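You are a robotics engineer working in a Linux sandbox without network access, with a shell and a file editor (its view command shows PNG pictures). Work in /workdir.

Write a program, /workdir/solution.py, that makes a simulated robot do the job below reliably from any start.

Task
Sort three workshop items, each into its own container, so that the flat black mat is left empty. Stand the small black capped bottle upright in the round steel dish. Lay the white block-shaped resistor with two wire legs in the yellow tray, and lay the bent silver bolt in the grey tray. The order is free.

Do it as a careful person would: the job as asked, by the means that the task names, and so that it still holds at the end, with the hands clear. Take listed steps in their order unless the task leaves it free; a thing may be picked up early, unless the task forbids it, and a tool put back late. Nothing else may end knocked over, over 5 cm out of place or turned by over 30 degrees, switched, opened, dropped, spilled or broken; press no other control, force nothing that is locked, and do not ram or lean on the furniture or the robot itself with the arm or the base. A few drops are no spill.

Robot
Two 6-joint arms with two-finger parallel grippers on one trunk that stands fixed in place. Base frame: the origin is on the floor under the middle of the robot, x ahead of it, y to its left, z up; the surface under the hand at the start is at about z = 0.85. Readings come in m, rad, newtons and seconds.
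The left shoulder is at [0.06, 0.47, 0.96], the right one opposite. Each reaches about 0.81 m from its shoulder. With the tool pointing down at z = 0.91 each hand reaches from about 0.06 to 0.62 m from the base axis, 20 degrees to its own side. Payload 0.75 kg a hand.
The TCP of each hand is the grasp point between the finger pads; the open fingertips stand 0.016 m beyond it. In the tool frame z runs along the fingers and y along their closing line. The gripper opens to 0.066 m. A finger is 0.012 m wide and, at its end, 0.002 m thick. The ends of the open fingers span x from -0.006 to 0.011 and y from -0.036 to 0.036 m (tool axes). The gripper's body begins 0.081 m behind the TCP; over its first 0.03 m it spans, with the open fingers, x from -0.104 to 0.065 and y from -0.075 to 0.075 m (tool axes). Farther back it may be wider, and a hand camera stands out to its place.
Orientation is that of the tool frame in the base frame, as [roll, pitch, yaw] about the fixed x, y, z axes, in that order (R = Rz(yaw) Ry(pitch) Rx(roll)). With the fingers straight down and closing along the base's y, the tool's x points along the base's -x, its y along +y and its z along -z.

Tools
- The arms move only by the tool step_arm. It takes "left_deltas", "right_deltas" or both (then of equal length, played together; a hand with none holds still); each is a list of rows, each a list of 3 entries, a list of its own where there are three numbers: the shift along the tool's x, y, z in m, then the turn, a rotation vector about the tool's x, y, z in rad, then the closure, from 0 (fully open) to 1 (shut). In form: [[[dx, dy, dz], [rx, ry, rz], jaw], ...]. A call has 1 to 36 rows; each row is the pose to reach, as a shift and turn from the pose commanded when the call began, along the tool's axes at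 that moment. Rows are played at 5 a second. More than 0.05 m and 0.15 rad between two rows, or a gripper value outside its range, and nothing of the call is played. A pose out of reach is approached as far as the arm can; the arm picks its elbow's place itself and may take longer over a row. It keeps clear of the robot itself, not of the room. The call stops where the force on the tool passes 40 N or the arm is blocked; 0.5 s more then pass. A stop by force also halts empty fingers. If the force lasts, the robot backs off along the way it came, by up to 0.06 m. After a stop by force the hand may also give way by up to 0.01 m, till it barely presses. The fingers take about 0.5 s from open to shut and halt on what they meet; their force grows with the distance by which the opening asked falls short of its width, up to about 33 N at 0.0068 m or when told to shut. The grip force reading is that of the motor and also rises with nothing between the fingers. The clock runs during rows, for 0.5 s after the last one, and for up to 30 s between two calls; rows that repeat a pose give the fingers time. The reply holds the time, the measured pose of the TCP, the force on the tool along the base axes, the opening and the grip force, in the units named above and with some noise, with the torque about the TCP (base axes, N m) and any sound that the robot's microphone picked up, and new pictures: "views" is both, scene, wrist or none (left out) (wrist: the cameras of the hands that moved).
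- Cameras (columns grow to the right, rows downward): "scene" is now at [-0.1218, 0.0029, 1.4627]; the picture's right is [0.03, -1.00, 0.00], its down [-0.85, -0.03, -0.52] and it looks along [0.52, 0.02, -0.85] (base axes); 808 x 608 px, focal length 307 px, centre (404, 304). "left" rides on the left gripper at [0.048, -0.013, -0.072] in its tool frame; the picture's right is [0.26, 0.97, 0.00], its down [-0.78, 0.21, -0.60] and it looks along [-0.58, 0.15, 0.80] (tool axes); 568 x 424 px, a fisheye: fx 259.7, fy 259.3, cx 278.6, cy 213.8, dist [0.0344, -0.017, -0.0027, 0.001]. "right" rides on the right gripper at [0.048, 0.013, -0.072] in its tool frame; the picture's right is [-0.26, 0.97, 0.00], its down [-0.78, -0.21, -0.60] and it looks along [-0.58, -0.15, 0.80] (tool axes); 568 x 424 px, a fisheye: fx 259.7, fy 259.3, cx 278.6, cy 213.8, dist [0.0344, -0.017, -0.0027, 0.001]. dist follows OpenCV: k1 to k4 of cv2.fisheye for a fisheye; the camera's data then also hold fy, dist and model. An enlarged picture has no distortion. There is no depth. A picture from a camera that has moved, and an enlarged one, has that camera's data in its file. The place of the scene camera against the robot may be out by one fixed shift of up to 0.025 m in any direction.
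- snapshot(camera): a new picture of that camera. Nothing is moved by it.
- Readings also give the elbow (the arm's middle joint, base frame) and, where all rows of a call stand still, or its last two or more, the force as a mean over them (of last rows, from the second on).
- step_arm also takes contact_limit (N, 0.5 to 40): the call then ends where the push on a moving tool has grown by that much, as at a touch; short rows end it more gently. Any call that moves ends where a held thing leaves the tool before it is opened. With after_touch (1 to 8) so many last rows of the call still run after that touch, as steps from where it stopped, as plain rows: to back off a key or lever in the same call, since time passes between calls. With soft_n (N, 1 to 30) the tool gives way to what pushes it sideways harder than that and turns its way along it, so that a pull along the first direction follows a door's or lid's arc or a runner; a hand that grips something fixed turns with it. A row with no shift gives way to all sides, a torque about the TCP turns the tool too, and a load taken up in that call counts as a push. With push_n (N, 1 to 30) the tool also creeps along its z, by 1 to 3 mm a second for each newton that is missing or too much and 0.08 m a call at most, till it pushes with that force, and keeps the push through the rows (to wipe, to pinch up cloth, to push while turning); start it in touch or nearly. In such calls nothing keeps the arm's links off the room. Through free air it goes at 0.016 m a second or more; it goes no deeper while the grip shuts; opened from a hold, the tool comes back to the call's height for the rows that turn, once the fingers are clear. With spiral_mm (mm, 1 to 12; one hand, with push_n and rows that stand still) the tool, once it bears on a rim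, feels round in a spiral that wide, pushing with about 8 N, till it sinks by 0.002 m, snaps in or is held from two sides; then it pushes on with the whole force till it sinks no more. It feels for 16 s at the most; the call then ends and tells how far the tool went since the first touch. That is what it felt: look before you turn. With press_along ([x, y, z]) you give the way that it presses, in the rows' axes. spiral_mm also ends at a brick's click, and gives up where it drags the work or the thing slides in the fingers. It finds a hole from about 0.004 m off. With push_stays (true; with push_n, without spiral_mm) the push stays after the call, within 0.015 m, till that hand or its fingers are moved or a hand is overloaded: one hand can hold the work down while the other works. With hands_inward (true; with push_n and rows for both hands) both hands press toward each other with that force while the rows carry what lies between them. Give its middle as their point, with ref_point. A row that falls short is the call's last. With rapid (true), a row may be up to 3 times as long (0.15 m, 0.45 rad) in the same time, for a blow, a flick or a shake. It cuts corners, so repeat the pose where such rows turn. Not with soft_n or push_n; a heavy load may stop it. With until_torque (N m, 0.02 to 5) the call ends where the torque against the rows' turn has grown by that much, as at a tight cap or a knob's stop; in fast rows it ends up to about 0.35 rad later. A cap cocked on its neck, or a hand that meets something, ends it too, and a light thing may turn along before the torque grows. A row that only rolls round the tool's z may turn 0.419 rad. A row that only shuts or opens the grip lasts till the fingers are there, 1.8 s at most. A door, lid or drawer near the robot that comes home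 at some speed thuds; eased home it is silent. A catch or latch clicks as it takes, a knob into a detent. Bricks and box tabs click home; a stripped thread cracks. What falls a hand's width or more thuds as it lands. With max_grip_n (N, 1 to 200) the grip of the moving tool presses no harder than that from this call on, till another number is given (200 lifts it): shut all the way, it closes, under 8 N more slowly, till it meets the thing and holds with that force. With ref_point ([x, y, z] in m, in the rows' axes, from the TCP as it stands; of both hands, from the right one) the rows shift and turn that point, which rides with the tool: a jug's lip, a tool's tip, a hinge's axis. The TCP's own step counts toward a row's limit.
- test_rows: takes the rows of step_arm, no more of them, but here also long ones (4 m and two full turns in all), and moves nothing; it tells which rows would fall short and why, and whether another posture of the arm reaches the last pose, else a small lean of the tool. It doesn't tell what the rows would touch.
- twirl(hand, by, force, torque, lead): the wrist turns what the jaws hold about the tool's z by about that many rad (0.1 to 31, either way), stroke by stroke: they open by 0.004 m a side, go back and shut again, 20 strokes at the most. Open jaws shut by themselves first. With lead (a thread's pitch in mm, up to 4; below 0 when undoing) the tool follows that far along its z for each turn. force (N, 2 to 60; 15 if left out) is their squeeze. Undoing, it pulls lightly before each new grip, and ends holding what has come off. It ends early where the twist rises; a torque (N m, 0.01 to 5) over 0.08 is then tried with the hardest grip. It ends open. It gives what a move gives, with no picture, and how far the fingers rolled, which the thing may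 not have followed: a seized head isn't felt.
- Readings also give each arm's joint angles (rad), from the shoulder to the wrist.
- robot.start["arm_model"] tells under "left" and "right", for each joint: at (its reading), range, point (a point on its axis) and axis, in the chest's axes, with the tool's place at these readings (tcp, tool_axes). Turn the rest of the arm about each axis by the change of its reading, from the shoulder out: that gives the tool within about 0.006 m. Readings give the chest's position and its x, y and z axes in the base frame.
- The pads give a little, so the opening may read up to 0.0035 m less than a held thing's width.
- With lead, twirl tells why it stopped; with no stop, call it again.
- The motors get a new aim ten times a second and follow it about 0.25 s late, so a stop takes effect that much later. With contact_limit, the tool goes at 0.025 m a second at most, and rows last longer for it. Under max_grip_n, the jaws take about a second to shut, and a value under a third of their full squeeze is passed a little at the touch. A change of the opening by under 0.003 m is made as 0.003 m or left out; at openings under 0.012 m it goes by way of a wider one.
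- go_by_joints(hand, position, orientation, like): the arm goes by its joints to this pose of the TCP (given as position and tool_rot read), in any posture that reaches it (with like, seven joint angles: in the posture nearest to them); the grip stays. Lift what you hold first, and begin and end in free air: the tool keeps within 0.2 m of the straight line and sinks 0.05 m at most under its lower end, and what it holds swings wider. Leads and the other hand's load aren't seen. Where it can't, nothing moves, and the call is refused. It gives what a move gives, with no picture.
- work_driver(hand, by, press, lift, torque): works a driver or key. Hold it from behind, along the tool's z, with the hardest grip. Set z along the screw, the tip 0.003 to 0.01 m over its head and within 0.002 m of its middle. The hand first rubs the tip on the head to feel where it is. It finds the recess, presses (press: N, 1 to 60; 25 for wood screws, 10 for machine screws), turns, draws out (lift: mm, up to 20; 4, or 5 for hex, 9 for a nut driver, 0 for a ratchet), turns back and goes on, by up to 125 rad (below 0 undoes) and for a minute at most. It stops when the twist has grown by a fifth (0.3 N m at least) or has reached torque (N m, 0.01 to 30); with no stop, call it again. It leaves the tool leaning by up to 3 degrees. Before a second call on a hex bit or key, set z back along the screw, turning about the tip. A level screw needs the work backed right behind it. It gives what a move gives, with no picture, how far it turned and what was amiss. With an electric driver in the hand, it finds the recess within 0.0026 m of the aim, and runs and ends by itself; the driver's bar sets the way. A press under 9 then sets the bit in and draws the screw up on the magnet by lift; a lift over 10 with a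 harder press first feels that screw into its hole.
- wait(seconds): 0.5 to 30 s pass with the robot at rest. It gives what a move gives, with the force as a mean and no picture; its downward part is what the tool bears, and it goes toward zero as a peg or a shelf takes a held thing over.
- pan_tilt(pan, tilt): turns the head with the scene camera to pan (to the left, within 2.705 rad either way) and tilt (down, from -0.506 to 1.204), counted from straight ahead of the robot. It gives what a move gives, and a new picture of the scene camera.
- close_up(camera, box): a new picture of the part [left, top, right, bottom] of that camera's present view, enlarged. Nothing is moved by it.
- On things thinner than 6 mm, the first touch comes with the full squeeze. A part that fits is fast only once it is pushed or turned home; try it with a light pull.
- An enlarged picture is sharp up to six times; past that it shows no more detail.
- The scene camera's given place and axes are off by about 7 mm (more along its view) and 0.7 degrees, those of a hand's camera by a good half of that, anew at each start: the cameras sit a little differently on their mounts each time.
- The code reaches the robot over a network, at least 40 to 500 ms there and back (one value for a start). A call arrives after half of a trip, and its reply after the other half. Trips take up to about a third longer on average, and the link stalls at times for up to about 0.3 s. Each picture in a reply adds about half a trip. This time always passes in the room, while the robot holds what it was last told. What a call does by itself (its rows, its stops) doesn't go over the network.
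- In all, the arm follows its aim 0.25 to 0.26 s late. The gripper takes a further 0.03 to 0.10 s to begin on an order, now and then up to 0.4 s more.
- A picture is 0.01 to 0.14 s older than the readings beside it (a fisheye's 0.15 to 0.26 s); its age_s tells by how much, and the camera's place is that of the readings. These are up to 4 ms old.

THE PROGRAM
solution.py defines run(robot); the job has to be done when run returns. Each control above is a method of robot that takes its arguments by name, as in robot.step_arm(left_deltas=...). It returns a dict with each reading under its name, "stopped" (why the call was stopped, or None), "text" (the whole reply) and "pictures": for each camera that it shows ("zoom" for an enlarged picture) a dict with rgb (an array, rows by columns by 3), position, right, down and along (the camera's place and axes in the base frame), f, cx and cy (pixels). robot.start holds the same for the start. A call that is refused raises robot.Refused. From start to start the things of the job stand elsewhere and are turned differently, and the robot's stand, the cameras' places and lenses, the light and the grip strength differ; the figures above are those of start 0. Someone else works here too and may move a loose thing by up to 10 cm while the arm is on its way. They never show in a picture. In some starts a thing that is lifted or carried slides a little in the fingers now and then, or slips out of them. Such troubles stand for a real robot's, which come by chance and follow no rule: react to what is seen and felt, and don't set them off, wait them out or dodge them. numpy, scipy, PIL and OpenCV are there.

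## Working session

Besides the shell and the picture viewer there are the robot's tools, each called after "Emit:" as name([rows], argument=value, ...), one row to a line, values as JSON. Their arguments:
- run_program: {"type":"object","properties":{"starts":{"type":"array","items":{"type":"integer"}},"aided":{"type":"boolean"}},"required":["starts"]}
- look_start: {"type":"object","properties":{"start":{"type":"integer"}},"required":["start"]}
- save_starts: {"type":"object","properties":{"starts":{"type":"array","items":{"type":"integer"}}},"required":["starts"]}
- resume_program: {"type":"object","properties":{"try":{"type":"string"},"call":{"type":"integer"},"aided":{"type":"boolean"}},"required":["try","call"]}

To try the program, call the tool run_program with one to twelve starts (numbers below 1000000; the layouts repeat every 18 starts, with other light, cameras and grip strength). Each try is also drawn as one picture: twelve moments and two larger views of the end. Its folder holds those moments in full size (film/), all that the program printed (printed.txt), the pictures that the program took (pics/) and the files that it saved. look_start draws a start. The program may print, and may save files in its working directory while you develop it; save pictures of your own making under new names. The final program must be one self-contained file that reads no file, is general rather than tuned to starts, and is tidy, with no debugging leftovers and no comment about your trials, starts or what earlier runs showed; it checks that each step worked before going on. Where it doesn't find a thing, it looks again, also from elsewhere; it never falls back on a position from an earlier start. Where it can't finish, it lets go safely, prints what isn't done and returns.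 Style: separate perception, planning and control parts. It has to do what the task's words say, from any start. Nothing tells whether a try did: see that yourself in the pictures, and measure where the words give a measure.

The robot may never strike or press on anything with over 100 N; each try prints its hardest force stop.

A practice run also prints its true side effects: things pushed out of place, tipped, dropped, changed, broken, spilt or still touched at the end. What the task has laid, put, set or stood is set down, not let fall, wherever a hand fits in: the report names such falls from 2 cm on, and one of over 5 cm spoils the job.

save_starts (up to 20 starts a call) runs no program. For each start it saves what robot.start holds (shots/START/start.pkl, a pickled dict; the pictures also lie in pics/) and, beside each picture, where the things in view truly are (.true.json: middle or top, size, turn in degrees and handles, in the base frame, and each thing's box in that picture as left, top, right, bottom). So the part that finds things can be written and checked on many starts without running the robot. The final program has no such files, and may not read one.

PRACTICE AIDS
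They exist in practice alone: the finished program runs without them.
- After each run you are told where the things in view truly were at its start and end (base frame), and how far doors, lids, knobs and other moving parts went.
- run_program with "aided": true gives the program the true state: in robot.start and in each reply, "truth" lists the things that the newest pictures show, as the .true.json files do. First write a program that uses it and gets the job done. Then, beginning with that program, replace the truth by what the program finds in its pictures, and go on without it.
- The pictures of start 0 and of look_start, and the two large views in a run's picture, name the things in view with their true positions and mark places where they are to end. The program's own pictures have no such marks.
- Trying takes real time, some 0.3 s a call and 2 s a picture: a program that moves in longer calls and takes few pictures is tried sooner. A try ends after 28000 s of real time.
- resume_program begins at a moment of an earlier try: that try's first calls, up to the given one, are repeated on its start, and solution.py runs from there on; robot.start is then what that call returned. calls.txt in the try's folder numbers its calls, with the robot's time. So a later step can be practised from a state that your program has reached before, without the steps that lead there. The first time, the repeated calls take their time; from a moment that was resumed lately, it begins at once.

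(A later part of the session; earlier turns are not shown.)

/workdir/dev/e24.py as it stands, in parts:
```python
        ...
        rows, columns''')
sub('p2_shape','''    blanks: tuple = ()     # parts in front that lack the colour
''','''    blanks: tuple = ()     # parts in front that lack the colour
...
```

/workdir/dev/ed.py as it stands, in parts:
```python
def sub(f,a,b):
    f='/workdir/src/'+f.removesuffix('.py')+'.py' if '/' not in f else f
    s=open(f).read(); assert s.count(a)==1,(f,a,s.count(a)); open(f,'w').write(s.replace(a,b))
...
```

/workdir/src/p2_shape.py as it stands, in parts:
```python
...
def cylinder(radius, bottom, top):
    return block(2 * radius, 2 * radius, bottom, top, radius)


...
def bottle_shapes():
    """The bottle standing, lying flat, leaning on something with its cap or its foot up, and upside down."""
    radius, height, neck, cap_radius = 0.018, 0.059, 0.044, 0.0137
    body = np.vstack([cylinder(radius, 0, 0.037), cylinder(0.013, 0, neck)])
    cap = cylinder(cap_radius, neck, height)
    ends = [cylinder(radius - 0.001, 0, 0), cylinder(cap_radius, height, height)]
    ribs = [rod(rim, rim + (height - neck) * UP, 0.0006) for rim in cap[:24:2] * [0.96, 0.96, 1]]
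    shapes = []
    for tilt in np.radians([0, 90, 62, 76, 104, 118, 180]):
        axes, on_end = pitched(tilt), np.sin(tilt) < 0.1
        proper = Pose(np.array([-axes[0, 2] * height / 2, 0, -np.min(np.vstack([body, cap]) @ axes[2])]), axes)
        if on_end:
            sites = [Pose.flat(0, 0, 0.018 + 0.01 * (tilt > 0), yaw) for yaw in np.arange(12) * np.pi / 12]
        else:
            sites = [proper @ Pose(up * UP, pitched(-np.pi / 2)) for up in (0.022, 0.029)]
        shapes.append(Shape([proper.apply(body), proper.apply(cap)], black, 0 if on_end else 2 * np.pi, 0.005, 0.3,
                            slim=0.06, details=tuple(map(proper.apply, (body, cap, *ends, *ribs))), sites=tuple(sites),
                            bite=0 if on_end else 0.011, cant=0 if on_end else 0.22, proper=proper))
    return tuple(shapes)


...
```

```bash
cd /workdir; cat src/p6_plan.py src/p7_ctl.py
```

```text
# ---------------------------------------------------------------------------------------------------
# Planning
# ---------------------------------------------------------------------------------------------------

EASY_SPAN, LONGEST_SPAN = 0.555, 0.578    # from the shoulder to the wrist
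HOVER = 0.02
RELAY_COST, COST_LIMIT = 2.5, 45.0


class Linkage:
    """An arm's geometry. Joints: waist, upper arm from upright, elbow bend, forearm roll, wrist pitch and roll."""
    LOWEST = np.array([-2.9, -1.5, 0.4, -2.9, 0.3, -2.85])
    HIGHEST = np.array([2.9, 1.3, 2.8, 2.9, 2.08, 2.85])

    def __init__(self, model, chest):
        shoulder, elbow, wrist = np.array(model["point"])[[1, 3, 5]]
        self.shoulder = shoulder + chest
        self.upper, self.fore, self.hand = length(elbow - shoulder), length(wrist - elbow), length(model["tcp"] - wrist)

    def wrist(self, pose):
        return pose.p - self.hand * pose.R[:, 2] - self.shoulder

    def pose(self, joints):
        upper = yawed(joints[0]) @ pitched(joints[1])
        fore = upper @ pitched(joints[2])
        tool = fore @ Rotation.from_euler("ZYZ", joints[3:]).as_matrix()
        return Pose(self.shoulder + self.upper * upper[:, 2] + self.fore * fore[:, 2] + self.hand * tool[:, 2], tool)

    def joints(self, pose):
        wrist = self.wrist(pose)
        bend = np.arccos(np.clip((wrist @ wrist - self.upper ** 2 - self.fore ** 2) / (2 * self.upper * self.fore), -1, 1))
        waist = np.arctan2(wrist[1], wrist[0])
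        lift = (np.arctan2(length(wrist[:2]), wrist[2])
                - np.arctan2(self.fore * np.sin(bend), self.upper + self.fore * np.cos(bend)))
        rest = (yawed(waist) @ pitched(lift + bend)).T @ pose.R
        return np.r_[waist, lift, bend, Rotation.from_matrix(rest).as_euler("ZYZ")]

    def within(self, span, pose):
        """The pose, drawn toward the shoulder if the wrist lies farther from it than the span."""
        wrist = self.wrist(pose)
        room = np.sqrt(max(span ** 2 - wrist[2] ** 2, 0))
        return pose.shifted(np.r_[wrist[:2] * min(room / length(wrist[:2]) - 1, 0), 0])

    def strain(self, pose):
        """The cost of holding the tool like this; infinite out of reach."""
        span = length(self.wrist(pose))
        if span > LONGEST_SPAN:
            return np.inf
        joints = self.joints(pose)
        if np.any(joints < self.LOWEST) or np.any(joints > self.HIGHEST):
            return np.inf
        return (max(span - EASY_SPAN, 0) / 0.02) ** 2 + 0.25 * (joints[5] / 2.5) ** 4


@dataclass
class Grasp:
    hand: str
    item: Item
    seen: Sighting
    tool: Pose             # in the frame of the thing as it is seen
    opening: float         # of the fingers as they come down around it
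    shape: Shape           # of the thing once it has been set down
    cost: float

    def hold(self):
        """The tool in the frame of that shape."""
        return self.shape.proper @ self.seen.shape.proper.inverse() @ self.tool

    @property
    def slack(self):
        """How far the thing can slide down in the fingers before it is out of them."""
        return self.shape.height - self.hold.apply(FINGERTIP)[2]

    @property
    def headroom(self):
        """How high the thing is carried over others: room for it to slide, but no long way to fall."""
        return min(self.slack + 0.01, 0.038)

    @property
    def release_gap(self):
        """How far above the floor the thing is let go, so that the fingertips don't drag the container along."""
        return max(0.006 - self.hold.apply(FINGERTIP)[2], 0.002)


@dataclass
class Target:
    holder: Holder         # None for a stop on the bench, from where the thing is taken in another grasp
    shape: Shape
    pose: Pose
    cost: float


@dataclass
class Move:
    grasp: Grasp
    target: Target
    cost: float


class Planner:
    """Chooses how to move one item, weighing reach, lean of the tool and room for the fingers."""

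    def __init__(self, linkages, scene, item):
        self.linkages, self.scene, self.item = linkages, scene, item
        self.terrain = Terrain(scene, item)

    def next_move(self, relay_cost):
        """The move to the item's container or, if two moves cost less, to a stop on the way; or None."""
        seen = self.scene.seen[self.item]
        outcomes = self._outcomes(seen.shape)
        grasps, homes = self._grasps(seen), self._home_targets(outcomes[0])
        best = self._cheapest(grasps, homes, COST_LIMIT)
        limit = best.cost if best else COST_LIMIT
        for pose in self._stops(outcomes[-1]) if limit > relay_cost else ():
            first = self._cheapest(grasps, [Target(None, outcomes[-1], pose, relay_cost)], limit)
            second = first and self._cheapest(self._grasps(Sighting(outcomes[-1], pose, 0.0)), homes,
                                              limit - first.cost)
            if second:
                best, limit = first, first.cost + second.cost
        return best

    def _outcomes(self, shape):
        """The shapes in which the item can be set down: a fallen one is stood up or laid flat."""
        return self.item.shapes[:2] if shape.fallen else (shape,)

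    def _cheapest(self, grasps, targets, limit):
        best = None
        for grasp, target in itertools.product(grasps, targets):
            if grasp.shape is target.shape and grasp.cost + target.cost < limit:
                rise = (target.holder.depth if target.holder else 0) + grasp.headroom
                cost = grasp.cost + target.cost + self._tool_cost(grasp.hand, target.pose @ grasp.hold,
                                                                  release_opening(self.item), rise)
                if cost < limit:
                    best, limit = Move(grasp, target, cost), cost
        return best

    def _tool_cost(self, hand, tool, opening, rise):
        strain = sum(self.linkages[hand].strain(tool.raised(height)) for height in (0, rise)) / 2
        if strain == np.inf:
            return strain
        lean = np.arccos(np.clip(-tool.R[2, 2], -1, 1))
        return strain + (lean / 0.6) ** 2 + self.terrain.crowding(tool.apply(gripper_points(opening)))

    def _grasps(self, seen):
        """All grasps within reach, the cheapest first."""
        grasps = []
        for (tool, opening, cost), hand in itertools.product(holds(self.item, seen.shape), self.linkages):
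            cost += self._tool_cost(hand, seen.pose @ tool, opening, seen.shape.height + HOVER - lowest(tool, opening))
            if cost < COST_LIMIT:
                grasps += [Grasp(hand, self.item, seen, tool, opening, shape, cost)
                           for shape in self._outcomes(seen.shape)]
        return sorted(grasps, key=lambda grasp: grasp.cost)

    def _home_targets(self, shape):
        """Places in the item's container, near its middle and along its length."""
        holder = self.item.home
        middle = self.scene.seen[holder].pose.raised(holder.floor_z - BENCH_Z)
        if not shape.period:
            return [Target(holder, shape, Pose.flat(*middle.p, yaw), 0.0) for yaw in np.arange(24) * np.pi / 12]
        targets, shifts = [], np.arange(-3, 4) * 0.003
        for flip in (0, np.pi):
            options = []
            for x, y, yaw in itertools.product(shifts, shifts, np.arange(-2, 3) * 0.1):
                pose = middle @ Pose.flat(x, y, 0, flip + yaw)
                cost = (x * x + y * y) / 0.012 ** 2 + (yaw / 0.3) ** 2 + self.terrain.crowding(pose.apply(shape.points))
                options.append(Target(holder, shape, pose, cost))
            targets += sorted(options, key=lambda target: target.cost)[:16]
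        return targets

    def _stops(self, shape):
        """Poses on a few free spots of the bench, handy for the arms nearest to the item and to its container."""
        ends = [self.scene.seen[thing].pose.p for thing in (self.item, self.item.home)]
        shoulders = [min((linkage.shoulder for linkage in self.linkages.values()), key=lambda at: length(at - end))
                     for end in ends]
        room = np.vstack([cylinder(share * (shape.radius + 0.005), 0, 0) for share in np.linspace(0, 1, 6)])

        def awkwardness(place):
            return sum((length((place - shoulder)[:2]) - 0.45) ** 2 + 0.05 * length(place - end) ** 2
                       for shoulder, end in zip(shoulders, ends))

        spots = []
        for place in sorted(Grid(WORK_CENTRE, WORK_HALF - 0.05, 0.01, BENCH_Z).points().reshape(-1, 3), key=awkwardness):
            if (len(spots) < 3 and all(length(place - spot) > 0.05 for spot in spots)
                    and self.terrain.clearance(place + room) > -0.005 and self.scene.is_bench(place + room)):
                spots.append(place)
        return [Pose.flat(*spot, yaw) for spot in spots for yaw in np.arange(12) * np.pi / 6]

    def route(self, hand, start, goal, points, margin):
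        """Tool poses from start to goal that keep the points (in the tool frame) above all in between."""
        poses = straight_route(self.linkages[hand], start, goal)
        needed = np.array([pose.p[2] + max(margin - self.terrain.clearance(pose.apply(points)), 0)
                           for pose in poses])
        heights = np.minimum(np.maximum.accumulate(needed), np.maximum.accumulate(needed[::-1])[::-1])
        return [start, *(pose.raised(height - pose.p[2]) for pose, height in zip(poses, heights)), goal]


def lowest(tool, opening):
    """The height of the fingers' lowest point."""
    return tool.apply(np.vstack(finger_parts(opening)))[:, 2].min()


@functools.cache
def holds(item, shape):
    """The ways of taking a thing: the tool in its frame, the opening and the cost."""
    found = []
    openings = ((item.opening, 0.0), ((item.opening + item.width) / 2, 1.5))
    cants = (0, -0.8, 0.8, -1.6, 1.6) if shape.cant else (0,)
    for site, flip, cant, pitch, (opening, cost) in itertools.product(
            shape.sites, (0, np.pi), cants, np.radians(np.arange(-60, 61, 6)), openings):
        axes = site.R @ yawed(flip) @ turn([cant * shape.cant, 0, 0]) @ pitched(pitch) @ TOOL_DOWN
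        tool = Pose(site.p - axes @ (FINGERTIP - shape.bite * UP), axes)
        tool = tool.raised(max(min(site.p[2], 0.003) - lowest(tool, opening), 0))
        x, y, _ = (tool.inverse().apply(shape.points) - FINGERTIP).T
        hidden = np.mean((x < 0) & (np.abs(y) > item.width))
        found.append((tool, opening, cost + cant ** 2 + 2 * hidden))
    return found


def release_opening(item):
    return 1.25 * item.width + 0.004


def straight_route(linkage, start, goal):
    """Tool poses along the straight line, turning as the wrist's joints allow."""
    first, last = linkage.joints(start), linkage.joints(goal)
    count = 2 + int(max(start.distance(goal) / 0.015, np.abs(last - first).max() / 0.1))
    return [Pose(start.p + share * (goal.p - start.p), linkage.pose(first + share * (last - first)).R)
            for share in np.linspace(0, 1, count)]


# ---------------------------------------------------------------------------------------------------
# Control
# ---------------------------------------------------------------------------------------------------

SIDES = {"left": 1, "right": -1}
SAFE_Z = 0.98


class Friction:
    """How far each joint's command has to lead the joint before it moves, backward and forward."""

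    def __init__(self, linkage):
        self.linkage = linkage
        self.learned = np.zeros((2, 6))

    def lead(self, joints, forward):
        lever = length(self.linkage.wrist(self.linkage.pose(joints))[:2]) - 0.45
        usual = np.array([[-2.3, -37 - 81 * lever, -14, -1.5, -3, -3], [2.3, -5.5 - 41 * lever, -0.5, 1.5, 3, 3]])
        return (usual / 1000 + self.learned)[forward.astype(int), np.arange(6)]

    def learn(self, joints, forward, moved, lead):
        """Takes in the lead at which the joints that were to move have come to rest."""
        surprise = np.clip(lead - self.lead(joints, forward), -0.012, 0.012) * moved
        self.learned += np.where([~forward, forward], 0.9, 0.4) * surprise


class Arm:
    """One arm with its gripper. Poses are true ones; the readings are off by a bias that pictures reveal."""

    def __init__(self, robot, hand):
        self.robot, self.hand = robot, hand
        self.linkage = Linkage(robot.start["arm_model"][hand], robot.start["chest position"])
        self.friction = Friction(self.linkage)
        self.bias = Pose.flat(0, 0, 0)
        self._read(robot.start)
        self.command, self.asked_opening = self.reading, self.opening

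    def _read(self, reply):
        self.reply = reply
        self.reading = Pose(np.array(reply[self.hand + "_position"]),
                            Rotation.from_euler("xyz", reply[self.hand + "_tool_rot"]).as_matrix())
        self.opening = reply[self.hand + "_opening"]
        self.lift = reply.get(self.hand + "_mean force", reply[self.hand + "_wrist_force"])[2]

    @property
    def pose(self):
        return Pose(self.reading.p + self.bias.p, self.bias.R @ self.reading.R)

    def is_at(self, pose):
        self.bias = Pose(pose.p - self.reading.p, pose.R @ self.reading.R.T)

    def _as_read(self, pose):
        return self.linkage.within(LONGEST_SPAN + 0.01, Pose(pose.p - self.bias.p, self.bias.R.T @ pose.R))

    def _play(self, commands):
        """Plays commanded poses as rows; tells whether all of them were played."""
        jaw = float(np.clip(1 - self.asked_opening / FULL_OPENING, 0, 1))
        steps = [self.command.inverse() @ command for command in commands]
        rows = [[step.p.tolist(), turn_vector(step.R).tolist(), jaw] for step in steps]
        try:
            self._read(self.robot.step_arm(**{self.hand + "_deltas": rows}))
        except self.robot.Refused as refusal:
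            print(f"The {self.hand} arm did not move: {refusal}")
            return False
        cut_short = bool(self.reply["stopped"]) or "is now the measured" in self.reply["text"]
        self.command = self.reading if cut_short else commands[-1]
        return not cut_short

    def _schedule(self, poses, pace):
        """Joint angles for each row along the poses, starting and ending gently."""
        corners = np.array([self.linkage.joints(pose) for pose in (self.reading, *map(self._as_read, poses))])
        corners[1:] = np.clip(corners[1:], Linkage.LOWEST - 0.1, Linkage.HIGHEST + 0.1)
        ends = [self.linkage.pose(joints) for joints in corners]
        way = np.cumsum([0] + [max(a.distance(b) / pace, a.angle(b) / 0.1, 1e-6) for a, b in itertools.pairwise(ends)])
        count = int(np.ceil(way[-1])) + (2 if way[-1] > 1 else 0)
        speeds = np.minimum(np.minimum(np.arange(count) + 1, count - np.arange(count)) / 3, 1)
        marks = np.cumsum(np.r_[0, speeds]) / speeds.sum() * way[-1]
        return np.array([np.interp(marks, way, column) for column in corners.T]).T

    def move(self, *poses, pace=0.022, learn=True):
        """Goes through the poses, each joint led by what its friction takes; tells whether it got to the end."""
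        path = self._schedule(poses, pace)
        lead = self.linkage.joints(self.command) - path[0]
        anchor, forward, moved, commands = path[0].copy(), np.zeros(6, bool), np.zeros(6, bool), []
        for joints in path[1:]:
            going = np.abs(joints - anchor) > 0.0012
            forward = np.where(going, joints > anchor, forward)
            anchor, moved = np.where(going, joints, anchor), moved | going
            lead = np.where(moved, self.friction.lead(joints, forward), lead)
            commands.append(self.linkage.pose(joints + lead))
        commands += commands[-1:] * 2
        while commands:
            batch, commands = (commands, []) if len(commands) <= 30 else (commands[:26], commands[26:])
            if not self._play(batch):
                return False
        if learn:
            joints = self.linkage.joints(self.reading)
            self.friction.learn(joints, forward, moved, self.linkage.joints(self.command) - joints)
        return True

    def lower(self, height):
        """Creeps straight down till the tool is at the height or touches something; tells whether it touched."""
        free, aim, stops = min(max(self.lift, 4.0), 8.0), self.pose.p[2], 0
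        while (left := self.pose.p[2] - height) > 0.0005:
            aim = min(aim, self.pose.p[2]) - min(0.7 * left + 0.0003, 0.003)
            stops += not self.move(self.pose.raised(aim - self.pose.p[2]), pace=0.003, learn=False)
            lag = self.pose.p[2] - aim
            if stops > 1 or lag > 0.008 or self.lift > free + 5 and lag > min(left, 0.0035):
                return True
        return False

    def set_opening(self, opening):
        self.asked_opening = opening
        self._play([self.command] * 4)

    def park(self):
        """Goes up and out to the side, where it hides nothing of the bench from the head camera."""
        rest = Pose(np.array([0.27, 0.52 * SIDES[self.hand], 1.1]), TOOL_DOWN)
        for _ in range(4):
            if self._rise() and self.move(*straight_route(self.linkage, self.pose, rest), pace=0.028):
                break
        self._anchor()

    def _rise(self):
        rise = SAFE_Z - self.pose.p[2]
        return rise < 0.01 or self.move(self.pose.raised(rise / 2),
                                        self.linkage.within(EASY_SPAN, self.pose.raised(rise)), pace=0.012)

    def _anchor(self):
        """Makes sure of the commanded pose, which is not among the readings."""
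        pose = self.reading
        orientation = Rotation.from_matrix(pose.R).as_euler("xyz").tolist()
        try:
            self._read(self.robot.go_by_joints(hand=self.hand, position=pose.p.tolist(), orientation=orientation))
            self.command = pose
        except self.robot.Refused as refusal:
            print(f"The {self.hand} arm stays as it is: {refusal}")


class HandCamera:
    """Takes pictures with an arm's camera and corrects the arm's pose by them."""

    def __init__(self, arm, bench):
        self.arm, self.bench, self.mount = arm, bench, None
        self.on_map = False    # whether the last picture could be matched to the map

    def calibrate(self):
        """Finds where the camera sits on the tool, from a picture of the fingers over the bench."""
        arm = self.arm
        for x, y in ((0.27, 0.44), (0.24, 0.38), (0.3, 0.5), (0.3, 0.3), (0.22, 0.2)):
            arm.move(Pose(np.array([x, y * SIDES[arm.hand], 1.0]), TOOL_DOWN))
            view = View(arm.robot.close_up(camera=arm.hand, box=[150, 90, 410, 285])["pictures"]["zoom"])
            self.mount = fit_mount(view.at(arm.reading.inverse() @ view.pose), arm.opening)
            if self.mount:
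                self.look()
                return
        raise Trouble(f"the {arm.hand} camera doesn't make out its fingers")

    def look(self):
        arm = self.arm
        view = View(arm.robot.snapshot(camera=arm.hand)["pictures"][arm.hand]).at(self.mount)
        view = without_gripper(view, arm.opening)
        placed = self.bench.place(view.at(arm.pose @ self.mount), (0.02, 0.07))
        self.on_map = placed is not None
        if placed:
            arm.is_at(placed.pose @ self.mount.inverse())
        return view.at(arm.pose @ self.mount)


class HeadCamera:
    """Takes sharp, wide pictures of the bench, always from the same place."""

    def __init__(self, robot):
        self.robot, self.pose = robot, None
        self.whole = View(robot.pan_tilt(pan=0.0, tilt=0.9)["pictures"]["scene"])

    def look(self):
        half = np.array([0.37, 0.2775]) * self.whole.focal
        middles = self.whole.project(WORK_CENTRE - [0.03, 0, 0]) + np.outer([-0.5, 0, 0.5], [self.whole.focal[0], 0])
        boxes = np.rint(np.c_[middles - half, middles + half]).astype(int).tolist()
        view = stitch([View(self.robot.close_up(camera="scene", box=box)["pictures"]["zoom"]) for box in boxes])
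        if self.pose is None:
            mat = surest(candidates(view, MAT.shape, WORK_CENTRE, WORK_HALF))
            self.pose = true_head_view(view, mat.pose).pose if mat else view.pose
        return view.at(self.pose)
```

```bash
cd /workdir; cat src/p8_task.py dev/rec.py dev/gather.py dev/t42.py dev/t44.py dev/lib.py dev/ed.py dev/s2.py
```

```text
# ---------------------------------------------------------------------------------------------------
# Task
# ---------------------------------------------------------------------------------------------------

ATTEMPTS, ATTEMPTS_IN_A_ROW = 8, 3
LEEWAY = 0.018    # how far an item may lie from where it was seen without calling for a new plan
LOOKOUTS = ((0.28, 0.38), (0.45, 0.38), (0.45, 0.23), (0.28, 0.23), (0.28, 0.07), (0.45, 0.07))


class Transfer:
    """Moves one item with one hand, from where it lies to its target."""

    def __init__(self, camera, planner, grasp):
        self.camera, self.arm, self.planner, self.grasp = camera, camera.arm, planner, grasp
        self.scene, self.item, self.seen = planner.scene, grasp.item, grasp.seen
        self.load = [grasp.hold.inverse().apply(filled(part)) for part in grasp.shape.parts]

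    def do(self, target):
        source = self._reach()
        self.scene.forget(self.item)
        try:
            self.arm.set_opening(0.0)
            self._set_down(target.pose @ self.grasp.hold, target.holder)
        except Trouble:
            self._put_back(source)
            raise
        self._check_placed(target)

    def _holds(self):
        return 0.45 * self.item.width < self.arm.opening < self.item.width + 0.005

    def _check_hold(self):
        if self.arm.asked_opening == 0 and not self._holds():
            raise Trouble(f"the {self.item.name} is not in the fingers")

    def _travel(self, goal, points, margin):
        for _ in range(3):
            self._check_hold()
            if self.arm.move(*self.planner.route(self.arm.hand, self.arm.pose, goal, points, margin)):
                return self._check_hold()
        raise Trouble("the arm is held up")

    def _come_down(self, aim, heights):
        """Lowers the tool from height to height over the pose that aim() gives, and lines it up at each."""
        arm = self.arm
        for height in (*heights, None):
            for _ in range(3):
                goal = aim()
                if length((goal.p - arm.pose.p)[:2]) < 0.0035 and goal.angle(arm.pose) < 0.06:
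                    break
                arm.move(goal.raised(arm.pose.p[2] - goal.p[2]), pace=0.008)
            if height and not arm.move(goal.raised(height), pace=0.008):
                self._check_hold()
                raise Trouble("the hand was stopped on its way down")
        return goal

    def _reach(self):
        """Brings the open fingers around the item; returns the tool's pose there."""
        over = self.seen.shape.height - self.grasp.tool.apply(FINGERTIP)[2]
        self.arm.asked_opening = self.grasp.opening
        self._travel((self.seen.pose @ self.grasp.tool).raised(over + HOVER), gripper_points(self.grasp.opening), HOVER)
        self._recognise()
        goal = self._come_down(self._aim_at_item, (over + 0.006, 0.005))
        self.arm.lower(goal.p[2] + (0.0005 if self.camera.on_map else -0.003))
        return goal

    def _recognise(self):
        """Makes sure from close by that the item lies as the plan has it."""
        view = self.camera.look()
        seen = shows_well(view, self.seen) and self.scene.spot(self.item, view, self.seen.pose.p, 0.045)
        if seen and (seen.shape is not self.seen.shape or seen.pose.distance(self.seen.pose) > LEEWAY):
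            self.scene.witness(self.item, seen)
            raise Trouble(f"the {self.item.name} lies otherwise than it seemed")

    def _aim_at_item(self):
        view = self.scene.unobstructed(self.camera.look(), self.item)
        if shows_well(view, self.seen):
            seen = follow(view, self.seen)
            if seen.pose.distance(self.grasp.seen.pose) > LEEWAY if seen else match_near(view, self.seen).score < 0.08:
                self.scene.doubt(self.item)
                raise Trouble(f"the {self.item.name} is no longer where it was")
            self.seen = seen or self.seen
        return self.seen.pose @ self.grasp.tool

    def _check_container(self, container):
        """Makes sure that the container is still under the hand; where no wood is in view, it serves as a landmark."""
        view = self.camera.look().without([self.arm.pose.apply(part) for part in self.load], 6)
        known = self.scene.seen[container]
        if not self.camera.on_map and (seen := follow(view, known)):
            self.arm.is_at(self.arm.pose.shifted(known.pose.p - seen.pose.p))
        elif has_moved(view, known):
            self.scene.forget(container)
            raise Trouble(f"the {container.name} is no longer where it was")

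    def _set_down(self, goal, container=None):
        """Carries the item, high enough in case it slides, lowers it by touch and lets go."""
        def aim():
            self._check_hold()
            self.camera.look()
            return goal

        arm, grasp, depth = self.arm, self.grasp, container.depth if container else 0.0
        self._travel(goal.raised(depth + grasp.headroom), np.vstack([gripper_points(self.item.width), *self.load]),
                     grasp.headroom)
        if container:
            self._check_container(container)
        low = grasp.headroom - 0.003
        self._come_down(aim, (depth + 0.006, low) if depth > low else (low,))
        if arm.lower(goal.p[2] + grasp.release_gap):
            arm.move(arm.pose.raised(grasp.release_gap))
        self._check_hold()
        self._let_go()

    def _let_go(self):
        self.arm.set_opening(max(release_opening(self.item), self.arm.opening + 0.005))
        self.arm.move(self.arm.pose.raised(self.grasp.slack + HOVER), pace=0.008)

    def _put_back(self, source):
        """Returns the item to where it was picked up or, failing that, sets it down where the hand is."""
        try:
            self._check_hold()
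            self._set_down(source)
        except Trouble:
            if self._holds():
                self.arm.lower(BENCH_Z + self.grasp.hold.p[2])
            self._let_go()

    def _check_placed(self, target):
        view = self.scene.unobstructed(self.camera.look(), self.item)
        seen = follow(view, Sighting(self.grasp.shape, target.pose, 0.0))
        if seen and seen.pose.distance(target.pose) < 0.012:
            self.scene.witness(self.item, seen)


class Job:
    """Sorts the items one by one, with a fresh look at the bench after each attempt."""

    def __init__(self, robot):
        self.arms = {hand: Arm(robot, hand) for hand in SIDES}
        for arm in self.arms.values():
            arm.park()
        self.head = HeadCamera(robot)
        self.scene = Scene(self.head.look())
        bench = BenchMap(self.scene.view)
        self.cameras = {hand: HandCamera(arm, bench) for hand, arm in self.arms.items()}
        self.relay_costs = dict.fromkeys(ITEMS, RELAY_COST)

    def unsorted(self):
        return [item for item in ITEMS if not self.scene.is_home(item)]

    def do(self):
        attempts = dict.fromkeys(ITEMS, 0)
        while waiting := [item for item in self.unsorted() if attempts[item] < ATTEMPTS]:
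            item = min(waiting, key=lambda item: attempts[item] // ATTEMPTS_IN_A_ROW)
            attempts[item] += 1
            try:
                if missing := [thing for thing in (item.home, item) if not self.scene.seen[thing]]:
                    attempts[item] += 1
                    self._look_around(missing[0])
                else:
                    self._transfer(item)
            except Trouble as trouble:
                print(f"Looking again: {trouble}.")
            self.scene.update(self.head.look())

    @contextmanager
    def _using(self, hand):
        """The hand's camera, ready for use; the arm is parked again afterwards."""
        camera = self.cameras[hand]
        try:
            if not camera.mount:
                camera.calibrate()
            yield camera
        finally:
            camera.arm.park()

    def _transfer(self, item):
        linkages = {hand: arm.linkage for hand, arm in self.arms.items()}
        planner = Planner(linkages, self.scene, item)
        move = planner.next_move(self.relay_costs[item])
        if not move:
            self.scene.doubt(item)
            raise Trouble(f"the {item.name} is out of reach")
        with self._using(move.grasp.hand) as camera:
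            Transfer(camera, planner, move.grasp).do(move.target)
        if not move.target.holder:
            self.relay_costs[item] *= 3

    def _look_around(self, thing):
        """Passes the hand cameras over the bench, to see what is hidden from the head."""
        for hand, side in SIDES.items():
            with self._using(hand) as camera:
                arm = camera.arm
                for x, y in LOOKOUTS:
                    above = Pose(np.array([x + 0.04, y * side, SAFE_Z]), TOOL_DOWN)
                    arm.move(*straight_route(arm.linkage, arm.pose, above))
                    if seen := self.scene.spot(thing, camera.look(), np.array([x, y * side, BENCH_Z]), 0.11):
                        self.scene.witness(thing, seen)
                        return
        raise Trouble(f"the {thing.name} is nowhere to be seen")


def run(robot):
    job = Job(robot)
    job.do()
    for item in job.unsorted():
        print(f"Not done: the {item.name} is not in the {item.home.name}.")
    if not job.unsorted():
        print("Done: all three items are in their containers.")


# ---- development recorder (not part of the final program) ----
import pickle, traceback, time
np.set_printoptions(suppress=True, precision=1, linewidth=200)
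LOG, EV, TXT, TRUTH = [], [], [], {}
def note(*a): TXT.append('[%d %.0fs] ' % (len(LOG) - 1, NOW[0]) + ' '.join(str(x) for x in a))
NOW = [0.0]
class Proxy:
    def __init__(s, robot):
        s._r = robot; s.start = robot.start; s.Refused = robot.Refused; LOG.append(robot.start)
    def __getattr__(s, name):
        def call(**k):
            try: r = getattr(s._r, name)(**k)
            except s.Refused as e:
                note('REFUSED', name, e); raise
            LOG.append(dict(r, call=name, args=k)); NOW[0] = r.get('time_s', NOW[0])
            for t in r.get('truth', []):
                if 'centre' in t and t['name'] in ('flux bottle', 'bent bolt', 'power resistor', 'parts tray', 'scrap tray', 'steel parts dish'):
                    o = TRUTH.get(t['name']); TRUTH['now ' + t['name']] = t
                    if o is None or length(np.subtract(o['centre'], t['centre'])) > 0.0012 or abs(o['yaw'] - t['yaw']) > 1.5 or abs(o['tilt'] - t['tilt']) > 1.5:
                        note('   truth', t['name'], t['centre'], 'yaw', t['yaw'], 'tilt', t['tilt'], t['foot_top_z']); TRUTH[t['name']] = t
            if r.get('stopped') or 'is now the measured' in r.get('text', ''): note('STOP', r['stopped'], '|', r['text'].split('time_s')[0][:260].replace('\n', ' '))
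            if 'sound' in r.get('text', '').lower(): note('SOUND', [l for l in r['text'].split('\n') if 'sound' in l.lower()])
            return r
        return call
def hook(owner, name):
    def deco(f):
        old = owner[name] if isinstance(owner, dict) else getattr(owner, name)
        new = lambda *a, **k: f(old, *a, **k)
        owner.__setitem__(name, new) if isinstance(owner, dict) else setattr(owner, name, new)
    return deco
def P(p): return (np.array(p) * 1e3).round(1)
def T(pose): return (pose.p.copy(), pose.R.copy())
@hook(Arm, 'move')
def _(old, s, *poses, **k):
    ok = old(s, *poses, **k); g = poses[-1]
    note(' move', s.hand[0], 'tip', P(g.apply(FINGERTIP)), 'err', P(s.pose.p - g.p), '%.1fdeg' % np.degrees(s.pose.angle(g)), 'F', np.array(s.reply[s.hand + '_wrist_force']).round(), 'op %.1f' % (s.opening * 1e3), '' if ok else 'CUT')
    return ok
@hook(Arm, 'set_opening')
def _(old, s, o, **k):
    old(s, o, **k); note(' grip', s.hand[0], o, '-> %.1f' % (s.opening * 1e3), s.reply[s.hand + '_grip_force'], 'tip', P(s.pose.apply(FINGERTIP)))
@hook(BenchMap, 'place')
def _(old, s, v, sp):
    r = old(s, v, sp)
    if r is None: note('PLACE FAILED')
    return r
@hook(HandCamera, 'look')
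def _(old, s, *a, **k):
    b = s.arm.pose; v = old(s, *a, **k); a = s.arm
    note(' look', a.hand[0], 'tip', P(a.pose.apply(FINGERTIP)), 'shift', P(a.pose.apply(FINGERTIP) - b.apply(FINGERTIP)), '%.1fdeg' % np.degrees(b.angle(a.pose)), 'bias', P(a.bias.p), np.degrees(turn_vector(a.bias.R)))
    EV.append(('look', len(LOG) - 1, a.hand, T(v.pose), T(a.pose), a.opening)); return v
@hook(Scene, 'spot')
def _(old, s, t, v, c, h):
    r = old(s, t, v, c, h); note('  spot', t.name, r and '%d %.2f %s' % (key(r.shape)[1], r.score, P(r.pose.p - c))); return r
@hook(globals(), 'has_moved')
def _(old, v, k):
    r = old(v, k); note('  MOVED' if r else '  stays', key(k.shape)[0], '%.2f' % match_near(v, k).score); return r
@hook(Arm, 'lower')
def _(old, s, h):
    r = old(s, h); note(' lower', 'touched' if r else '', 'left %.1f' % (1e3 * (s.pose.p[2] - h))); return r
NAMES = {BOTTLE: 'flux bottle', BOLT: 'bent bolt', RESISTOR: 'power resistor'}
@hook(Transfer, '_check_hold')
def _(old, s):
    t = TRUTH.get('now ' + NAMES[s.item]); a = s.arm
    if t and a.asked_opening == 0:
        if 'off' not in TRUTH: TRUTH['off'] = (s.seen.pose.p - t['centre']) * [1, 1, 0]
        rel = a.pose.inverse() @ Pose.flat(*(t['centre'] + TRUTH['off']), np.radians(t['yaw']))
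        if hasattr(s, 'rel'):
            d = a.pose.R @ (rel.p - s.rel.p); ang = np.degrees(rel.angle(s.rel))
            if length(d) > 0.016 or abs(d[2]) > 0.005 or abs(t['tilt'] - s.tilt) > 9 or ang > 8:
                note('SLIDE', s.item.name, 'world', P(d), 'tool', P(rel.p - s.rel.p), 'turn %.0f' % ang, 'tilt', s.tilt, t['tilt'], 'op %.1f' % (1e3 * a.opening)); s.rel, s.tilt = rel, t['tilt']
        else: s.rel, s.tilt = rel, t['tilt']
    old(s)
@hook(HandCamera, 'calibrate')
def _(old, s):
    r = old(s); note(' mount', s.mount and P(s.mount.p)); return r
@hook(globals(), 'follow')
def _(old, v, s):
    r = old(v, s); q = r or sharpen(v, s)
    if v.fisheye is not None or r is None: note('  follow', '' if r else 'LOST', '%.2f' % q.score, 'shift', P(q.pose.p - s.pose.p)[:2], '%.1fdeg' % np.degrees(wrap(q.pose.yaw - s.pose.yaw)))
    EV.append(('follow', len(LOG) - 1, key(s.shape), T(s.pose), T(q.pose), q.score)); return r
def key(shape):
    for t in (MAT, *CONTAINERS):
        if t.shape is shape: return (t.name, 0)
    for t in ITEMS:
        if shape in t.shapes: return (t.name, t.shapes.index(shape))
@hook(Scene, 'update')
def _(old, s, v):
    old(s, v); EV.append(('scene', len(LOG) - 1, T(v.pose), {k.name: q and (key(q.shape), T(q.pose), q.score) for k, q in s.seen.items()}))
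    note('SCENE', '; '.join(k.name.split()[0] + (' -' if q is None else ' %d %.2f %s y%.0f' % (key(q.shape)[1], q.score, P(q.pose.p).round().astype(int), np.degrees(q.pose.yaw))) for k, q in s.seen.items()), 'home', [s.is_home(i) for i in ITEMS])
@hook(Planner, 'next_move')
def _(old, s, rc):
    t0 = time.process_time(); c = old(s, rc)
    if c:
        g, t = c.grasp, c.target; tool = g.seen.pose @ g.tool
        note('PLAN', s.item.name, g.hand, 'cost %.2f %.2f' % (g.cost, c.cost - g.cost), 'lean %.0f roll %.0f' % (np.degrees(np.arccos(min(1, -tool.R[2, 2]))), np.degrees(np.arcsin(tool.R[2, 1]))), t.holder and t.holder.name, P(t.pose.p), 'y%.0f' % np.degrees(t.pose.yaw), 'op', g.opening, 'shapes', key(g.seen.shape)[1], key(g.shape)[1], 'cpu %.1f' % (time.process_time() - t0))
        EV.append(('plan', len(LOG) - 1, key(g.shape), g.hand, T(g.hold), T(t.pose)))
    return c
_tinit = Trouble.__init__
Trouble.__init__ = lambda s, *a: (note('TROUBLE', *a), _tinit(s, *a))[1]
_run = run
def run(robot):
    try: _run(Proxy(robot))
    except BaseException:
        note(traceback.format_exc()); raise
    finally:
        open('dev.txt', 'w').write('\n'.join(TXT) + '\n')
        for r in LOG:
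            r['pictures'] = {c: dict({k: v for k, v in p.items() if k != 'rgb'}, png=cv2.imencode('.png', p['rgb'])[1]) for c, p in r.get('pictures', {}).items()}
        pickle.dump(LOG, open('log.pkl', 'wb')); pickle.dump(EV, open('ev.pkl', 'wb'))

# ---- development: topple the bottle on purpose, to practise the recovery ----
ATTEMPTS = 30
LEFT, OFF, NOWB = [ROUNDS], [], {}
def true_bottle():
    for r in LOG[::-1]:
        T_ = {t['name']: t for t in r.get('truth', []) if 'centre' in t}
        if 'flux bottle' in T_:
            b = T_['flux bottle']; c = np.array(b['centre']) + OFF[0]; tilt = np.radians(b['tilt'])
            cap = T_.get('flux bottle cap'); yaw = np.radians(b['yaw']) + np.pi / 2
            if cap: d = np.subtract(cap['centre'], b['centre']); NOWB['yaw'] = np.arctan2(d[1], d[0])
            yaw = NOWB.get('yaw', yaw)
            axis = yawed(yaw) @ pitched(tilt) @ UP
            return c + 0.0015 * axis, axis, yaw, tilt
def true_sighting():
    c, axis, yaw, tilt = true_bottle()
    shape = min(BOTTLE.shapes, key=lambda s: abs(np.arccos(s.proper.R[2, 2]) - tilt))
    return Sighting(shape, Pose.flat(*(c - UP * shape.proper.apply([0, 0, 0.0295])[2]), yaw if shape.period else 0), 0.6)
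@hook(Scene, 'update')
def _(old, s, v):
    old(s, v)
    if not OFF:
        t = TRUTH['now flux bottle']; OFF.append((s.seen[BOTTLE].pose.p - t['centre']) * [1, 1, 0])
    q = true_sighting(); note('TRUE', key(q.shape)[1], P(q.pose.p), 'y%.0f' % np.degrees(q.pose.yaw), 'tilt %.0f' % np.degrees(true_bottle()[3]))
    EV.append(('true', len(LOG) - 1, *true_bottle()))
    if USE_TRUTH: s.seen[BOTTLE] = q
@hook(HandCamera, 'look')
def _(old, s):
    v = old(s)
    if OFF and s.arm.asked_opening: EV.append(('true', len(LOG) - 1, *true_bottle()))
    return v
if USE_TRUTH:
    @hook(Transfer, '_recognise')
    def _(old, s): s.camera.look()
    @hook(Transfer, '_aim_at_item')
    def _(old, s): s.camera.look(); return s.seen.pose @ s.grasp.tool
@hook(Job, 'unsorted')
def _(old, s): return [BOTTLE] if LEFT[0] or not s.scene.is_home(BOTTLE) else []
@hook(Job, '_transfer')
def _(old, s, item):
    if not s.scene.seen[item].shape.fallen: s.relay_costs[item] = RELAY_COST
    old(s, item)
@hook(Transfer, '_set_down')
def _(old, s, goal, container=None):
    a = s.arm
    if LEFT[0] and container and not s.seen.shape.fallen and s._holds():
        LEFT[0] -= 1
        rng = np.random.default_rng(int(LOG[0]['pictures']['scene']['rgb'][::7, ::7].sum()) + LEFT[0])
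        kind = rng.choice(KINDS); dish, mat = s.scene.seen[DISH].pose.p, s.scene.seen[MAT].pose.p
        pts = np.vstack([gripper_points(0.036), *s.load])
        for _ in range(3000):
            place = {'dish': dish + np.r_[rng.uniform(-0.045, 0.045, 2), 0], 'mat': mat + [rng.uniform(0, 0.05), rng.uniform(0, 0.05), 0],
                     'way': mat + [0.04, 0.03, 0] + rng.uniform(0.2, 0.7) * (dish - mat) + np.r_[rng.uniform(-0.05, 0.05, 2), 0]}[kind]
            g = Pose(place, yawed(rng.uniform(0, 6.3)) @ pitched(rng.uniform(0.85, 1.3)) @ yawed(rng.uniform(0, 6.3))) @ Pose.flat(0, 0, -0.028) @ s.grasp.hold
            g = g.raised(0.006 - s.planner.terrain.clearance(g.apply(pts)))
            if a.linkage.strain(g) < 0.6 and abs(g.R[2, 1]) < 0.25 and g.R[2, 2] < -0.5: break
        s._travel(g, pts, 0.005); note('STAGED DROP', kind)
        a.set_opening(0.06); a.move(a.pose.raised(0.04)); a.set_opening(0.0)
    old(s, goal, container)
from lib import *
import sys, sol_mod
from multiprocessing import Pool
D=pickle.load(open('fallen.pkl','rb'))
def dec(e):
    v=View.__new__(View); v.rgb=cv2.imdecode(e[0],1); v.clear=cv2.imdecode(e[1],0); v.pose=Pose(e[2],e[3]); v.focal,v.centre,v.fisheye=e[4:]; return v
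def setup(n):
    o=D[n]; h=next(q for q in D[n::-1] if q['kind']=='head'); S=Scene.__new__(Scene); S.view=dec(h['view']); S.first=dec(h['first']); S.witnessed={}; S.doubts=[]
    S.seen={t:(q:=o['seen'][t.name]) and Sighting(shape_of(q[0]),Pose(*q[1]),q[2]) if t is not BOTTLE else None for t in (*HOLDERS,*ITEMS)}
    return o,S,dec(o['view'])
def err(o,s):
    if not s: return 99,99,999
    P=s.pose@s.shape.proper; d=P.apply([0,0,0.0295])-o['c']
    return length(d[:2])*1e3,d[2]*1e3,np.degrees(np.arccos(np.clip(P.R[:,2]@o['ax'],-1,1)))
def one(n):
    o,S,v=setup(n); t0=time.time()
    s=S._find(BOTTLE) if o['kind']=='head' else S.spot(BOTTLE,v,np.r_[o['c'][:2]+0.005,0.85],0.045)
    h=S.holder_at(o['c'])
    return n,err(o,s),s and (BOTTLE.shapes.index(s.shape),s.pose.p,s.pose.R,s.score),h.name.split()[-1] if h else 'bench',time.time()-t0
def show(res,path='/tmp/a.png',cols=6):
    ims=[]
    for n,e,s,h,t in res:
        o,S,v=setup(n); sg=s and Sighting(BOTTLE.shapes[s[0]],Pose(s[1],s[2]),s[3])
        w=170 if o['kind']=='head' else 240
        ims.append(label(crop(v,[sg] if s else [],o['c'],w,w,250/w),'%d %s'%(n,s and '%d %.2f'%(s[0],s[3]))))
    sheet(ims,cols,path)
if __name__=='__main__':
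    cv2.setNumThreads(1)
    idx=[n for n,o in enumerate(D) if len(sys.argv)<2 or o['kind'] in sys.argv[1]]
    res=Pool(2).map(one,idx,2); pickle.dump(res,open('/tmp/res.pkl','wb'))
    for kind in ('head','hand'):
        for fallen in (0,1):
            r=[x for x in res if D[x[0]]['kind']==kind and (D[x[0]]['ax'][2]<0.9)==fallen]
            if not r: continue
            good=[x for x in r if x[1][0]<6 and x[1][2]<20]
            print(kind,'fallen' if fallen else 'standing',len(good),'/',len(r),'med err %.1f mm %.1f deg'%tuple(np.median([(x[1][0],x[1][2]) for x in good or r],0)),'scores',np.percentile([x[2][3] for x in good] or [0],[0,25,50,100]),'t %.1f'%np.mean([x[4] for x in r]))
            print('   ',' '.join('%d:%s/%.0f/%.0f/s%s'%(x[0],x[3][0],x[1][0],x[1][2],x[2] and x[2][0]) for x in r if x[0] not in [g[0] for g in good])[:900])
from t42 import *
# score of the true pose against the shape's dimensions: where do the edges lie?
ims=[]
for n in (8,15,100,39,42,74):
    o,S,v=setup(n); pitch=0.0003; g=Grid(o['c'],0.05,pitch,o['c'][2]); rgb,clear=v.from_above(g)
    tilt=np.arccos(o['ax'][2]); sh=min(BOTTLE.shapes,key=lambda s:abs(np.arccos(s.proper.R[2,2])-tilt))
    s=Sighting(sh,Pose.flat(*(o['c']-UP*sh.proper.apply([0,0,0.0295])[2]),np.arctan2(o['ax'][1],o['ax'][0])),0)
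    t0=time.time(); s=sharpen(v,s); print(n,s.score,err(o,s),time.time()-t0)
    layers=[(s.pose.apply(p),1+min(i,4)) for i,p in enumerate(sh.details)]; layers.sort(key=lambda l:-length(l[0].mean(0)-v.pose.p))
    P=painted(v,layers,g); im=rgb.astype(np.uint8); e=cv2.morphologyEx(P,cv2.MORPH_GRADIENT,np.ones((2,2)))>0; im[e]=(im[e]*0.4+np.array([0,255,0])*0.6)
    ims.append(cv2.resize(np.ascontiguousarray(im[::-1,::-1]),(420,420),interpolation=cv2.INTER_CUBIC))
sheet(ims,3)
import glob,sys,types
_src=''.join(open(f).read() for f in sorted(glob.glob('/workdir/src/p*.py')))
open('/tmp/sol_mod.py','w').write(_src)
sys.path.insert(0,'/tmp'); sys.dont_write_bytecode=True
from sol_mod import *
from data import load
import pickle,time
from PIL import Image
np.set_printoptions(suppress=True,precision=2,linewidth=200)
def truth(LOG):
    T={}
    for r in LOG[:12]:
        for t in r.get('truth',[]):
            if 'centre' in t or t['name'] not in T: T[t['name']]=t
    return T
def tpos(t): return np.array(t.get('centre',t.get('top')))
def draw(img,view,s,col=(0,255,0),scale=1,off=(0,0)):
    for part in s.shape.parts:
        px=(view.project(s.pose.apply(part))+0.5-off)*scale-0.5
        cv2.polylines(img,[cv2.convexHull(np.rint(px*16).astype(np.int32))],True,col,1,cv2.LINE_AA,shift=4)
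def crop(view,sights,c,w,h,scale):
    u=view.project(c); x0,y0=int(u[0]-w/2),int(u[1]-h/2)
    im=np.array(Image.fromarray(view.rgb).crop((x0,y0,x0+w,y0+h)).resize((int(w*scale),int(h*scale)),Image.BICUBIC))
    for s in sights: draw(im,view,s,scale=scale,off=(x0,y0))
    return im
def sheet(ims,cols,path='/tmp/a.png'):
    h=max(i.shape[0] for i in ims); w=max(i.shape[1] for i in ims)
    W=np.zeros((h*((len(ims)+cols-1)//cols),w*cols,3),np.uint8)
    for k,i in enumerate(ims):
        if i.ndim==2: i=np.dstack([i]*3)
        W[(k//cols)*h:(k//cols)*h+i.shape[0],(k%cols)*w:(k%cols)*w+i.shape[1]]=i
    Image.fromarray(W).save(path)
class Run:
    def __init__(s,d):
        s.d=d if '/' in d else sorted(glob.glob('/workdir/runs/*_start'+d))[-1]
        s.LOG=load(s.d); s.EV=pickle.load(open(s.d+'/ev.pkl','rb'))
        s.looks={e[1]:e for e in s.EV if e[0]=='look'}; s.scenes=[e for e in s.EV if e[0]=='scene']
    def head(s,k=0):
        e=s.scenes[k]; return stitch([View(s.LOG[i]['pictures']['zoom']) for i in range(e[1]-2,e[1]+1)]).at(Pose(*e[2]))
    def raw(s,i): return View(next(iter(s.LOG[i]['pictures'].values())))
    def view(s,i):
        _,_,h,cam,tool,op=s.looks[i]; cam,tool=Pose(*cam),Pose(*tool)
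        return without_gripper(s.raw(i).at(tool.inverse()@cam),op).at(cam)
    def tool(s,i): return Pose(*s.looks[i][4])
    def seen(s,name,k=0):
        q=s.scenes[k][3][name]; return q and Sighting(shape_of(q[0]),Pose(*q[1]),q[2])
def finger_masks(op): return [np.vstack([f,f[-4:]+[0.03,0,0]]) for f in finger_parts(op)]
def shape_of(k):
    t=next(t for t in (MAT,*CONTAINERS,*ITEMS) if t.name==k[0]); return t.shapes[k[1]] if hasattr(t,'shapes') else t.shape
def label(im,t):
    im=np.ascontiguousarray(im); cv2.putText(im,str(t),(4,16),cv2.FONT_HERSHEY_SIMPLEX,0.55,(0,255,255),2); return im
def masked(v):
    im=v.rgb.copy(); cv2.drawContours(im,cv2.findContours(v.clear,cv2.RETR_LIST,cv2.CHAIN_APPROX_NONE)[0],-1,(0,255,0),1); return im
def sub(f,a,b):
    f='/workdir/src/'+f.removesuffix('.py')+'.py' if '/' not in f else f
    s=open(f).read(); assert s.count(a)==1,(f,a,s.count(a)); open(f,'w').write(s.replace(a,b))
def between(f,a,b,new):
    """replace from the start of a up to (not including) b"""
    f='/workdir/src/'+f.removesuffix('.py')+'.py' if '/' not in f else f
    s=open(f).read(); assert s.count(a)==1,(f,a,s.count(a)); i=s.index(a); j=s.index(b,i+1) if b else len(s); open(f,'w').write(s[:i]+new+s[j:])
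import sys,glob,re
# digest of bottle recovery runs
n=int(sys.argv[2]) if len(sys.argv)>2 else 9
for d in sorted(glob.glob('/workdir/runs/'+sys.argv[1]+'*')):
    L=open(d+'/dev.txt').read().split('\n'); print('==',d.split('/')[-1]); cur=''; k=0; low=''; sc=''
    for l in L:
        if 'SCENE' in l: sc=re.search(r'bottle (.*?);',l).group(1)
        if ' TRUE ' in l:
            if cur and 'STAGED' not in cur or cur and ALL if (ALL:=False) or True else 0:
                k+=1
                if k<=n: print(cur[:250])
            cur=l.split(']')[0]+'] T'+re.sub(r'\s+',' ',re.sub(r'\.\d?','',l.split('TRUE')[1]))+' S '+re.sub(r'\s+',' ',sc)
        elif 'PLAN' in l:
            m=re.search(r'PLAN \w+ (\w)\w+ cost (\S+) (\S+) lean (\S+) roll (\S+) (\w+) .* op (\S+)',l); cur+=' | %s c%s+%s l%s r%s %s op%s'%m.groups()
        elif ' lower ' in l: cur+=' |'+l.split('lower')[1].replace(' left','').replace('touched','T')
        elif re.search(r'grip \w 0.0 ',l): cur+=' g'+l.split('->')[1].split()[0]
        elif 'STAGED' in l: cur+=' STAGED '+l.split()[-1]
        elif 'TROUBLE' in l and 'STAGED' not in cur: cur+=' !'+' '.join(l.split()[-3:])
        elif 'STOP' in l: cur+=' STOP'
    print(cur)
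```

```bash
cd /workdir/dev; cat > e25.py <<'E'
from ed import *
sub('p2_shape',"body = np.vstack([cylinder(radius, 0, 0.037), cylinder(0.013, 0, neck)])","body = np.vstack([cylinder(radius, 0, 0.04), cylinder(0.0145, 0, neck)])")
sub('p2_shape',"0 if on_end else 2 * np.pi, 0.005, 0.3,","0 if on_end else 2 * np.pi, 0.005, 0.22,")
E
python e25.py; python t44.py; time python t42.py hand
```

```text
8 0.4897839426994324 (1.2652195800103538, np.float64(-1.1102230246251565e-13), np.float64(0.06252431580212557)) 0.29723525047302246
15 0.47991639375686646 (1.791105418194249, np.float64(-1.1102230246251565e-13), np.float64(0.0399460177064259)) 0.2690722942352295
100 0.37971431016921997 (2.5913628834863998, np.float64(0.0), np.float64(0.31012728137078077)) 0.2946901321411133
39 0.4585392475128174 (2.6835037460666435, np.float64(-1.1102230246251565e-13), np.float64(2.7126658754788493)) 0.29595017433166504
42 0.2629922330379486 (1.2409076312779646, np.float64(-1.1102230246251565e-13), np.float64(0.930937981607208)) 0.2572171688079834
74 0.41118624806404114 (0.9965975993000736, np.float64(0.0), np.float64(1.245907959333812)) 0.31977391242980957
Still running in the background as job /tmp/bash_jobs.1000/691dd9e21748 (pid 5432).
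```

```bash
cd /tmp/bash_jobs.1000/691dd9e21748; cat stdout stderr | tail -12; nproc; uptime
```

```text
100 0.37971431016921997 (2.5913628834863998, np.float64(0.0), np.float64(0.31012728137078077)) 0.2946901321411133
39 0.4585392475128174 (2.6835037460666435, np.float64(-1.1102230246251565e-13), np.float64(2.7126658754788493)) 0.29595017433166504
42 0.2629922330379486 (1.2409076312779646, np.float64(-1.1102230246251565e-13), np.float64(0.930937981607208)) 0.2572171688079834
74 0.41118624806404114 (0.9965975993000736, np.float64(0.0), np.float64(1.245907959333812)) 0.31977391242980957
hand standing 15 / 18 med err 1.2 mm 0.0 deg scores [0.23 0.25 0.29 0.58] t 12.7
    91:d/6/180/s6 144:b/23/118/s5 145:d/99/999/sNone
hand fallen 87 / 92 med err 2.0 mm 0.5 deg scores [0.23 0.35 0.4  0.76] t 15.9
    33:b/12/33/s5 62:d/6/90/s6 120:d/5/163/s4 135:d/99/999/sNone 154:d/99/999/sNone

real	14m20.659s
user	28m7.086s
sys	0m2.144s
2
 16:03:41 up  3:20,  0 users,  load average: 1.64, 1.89, 2.01
```

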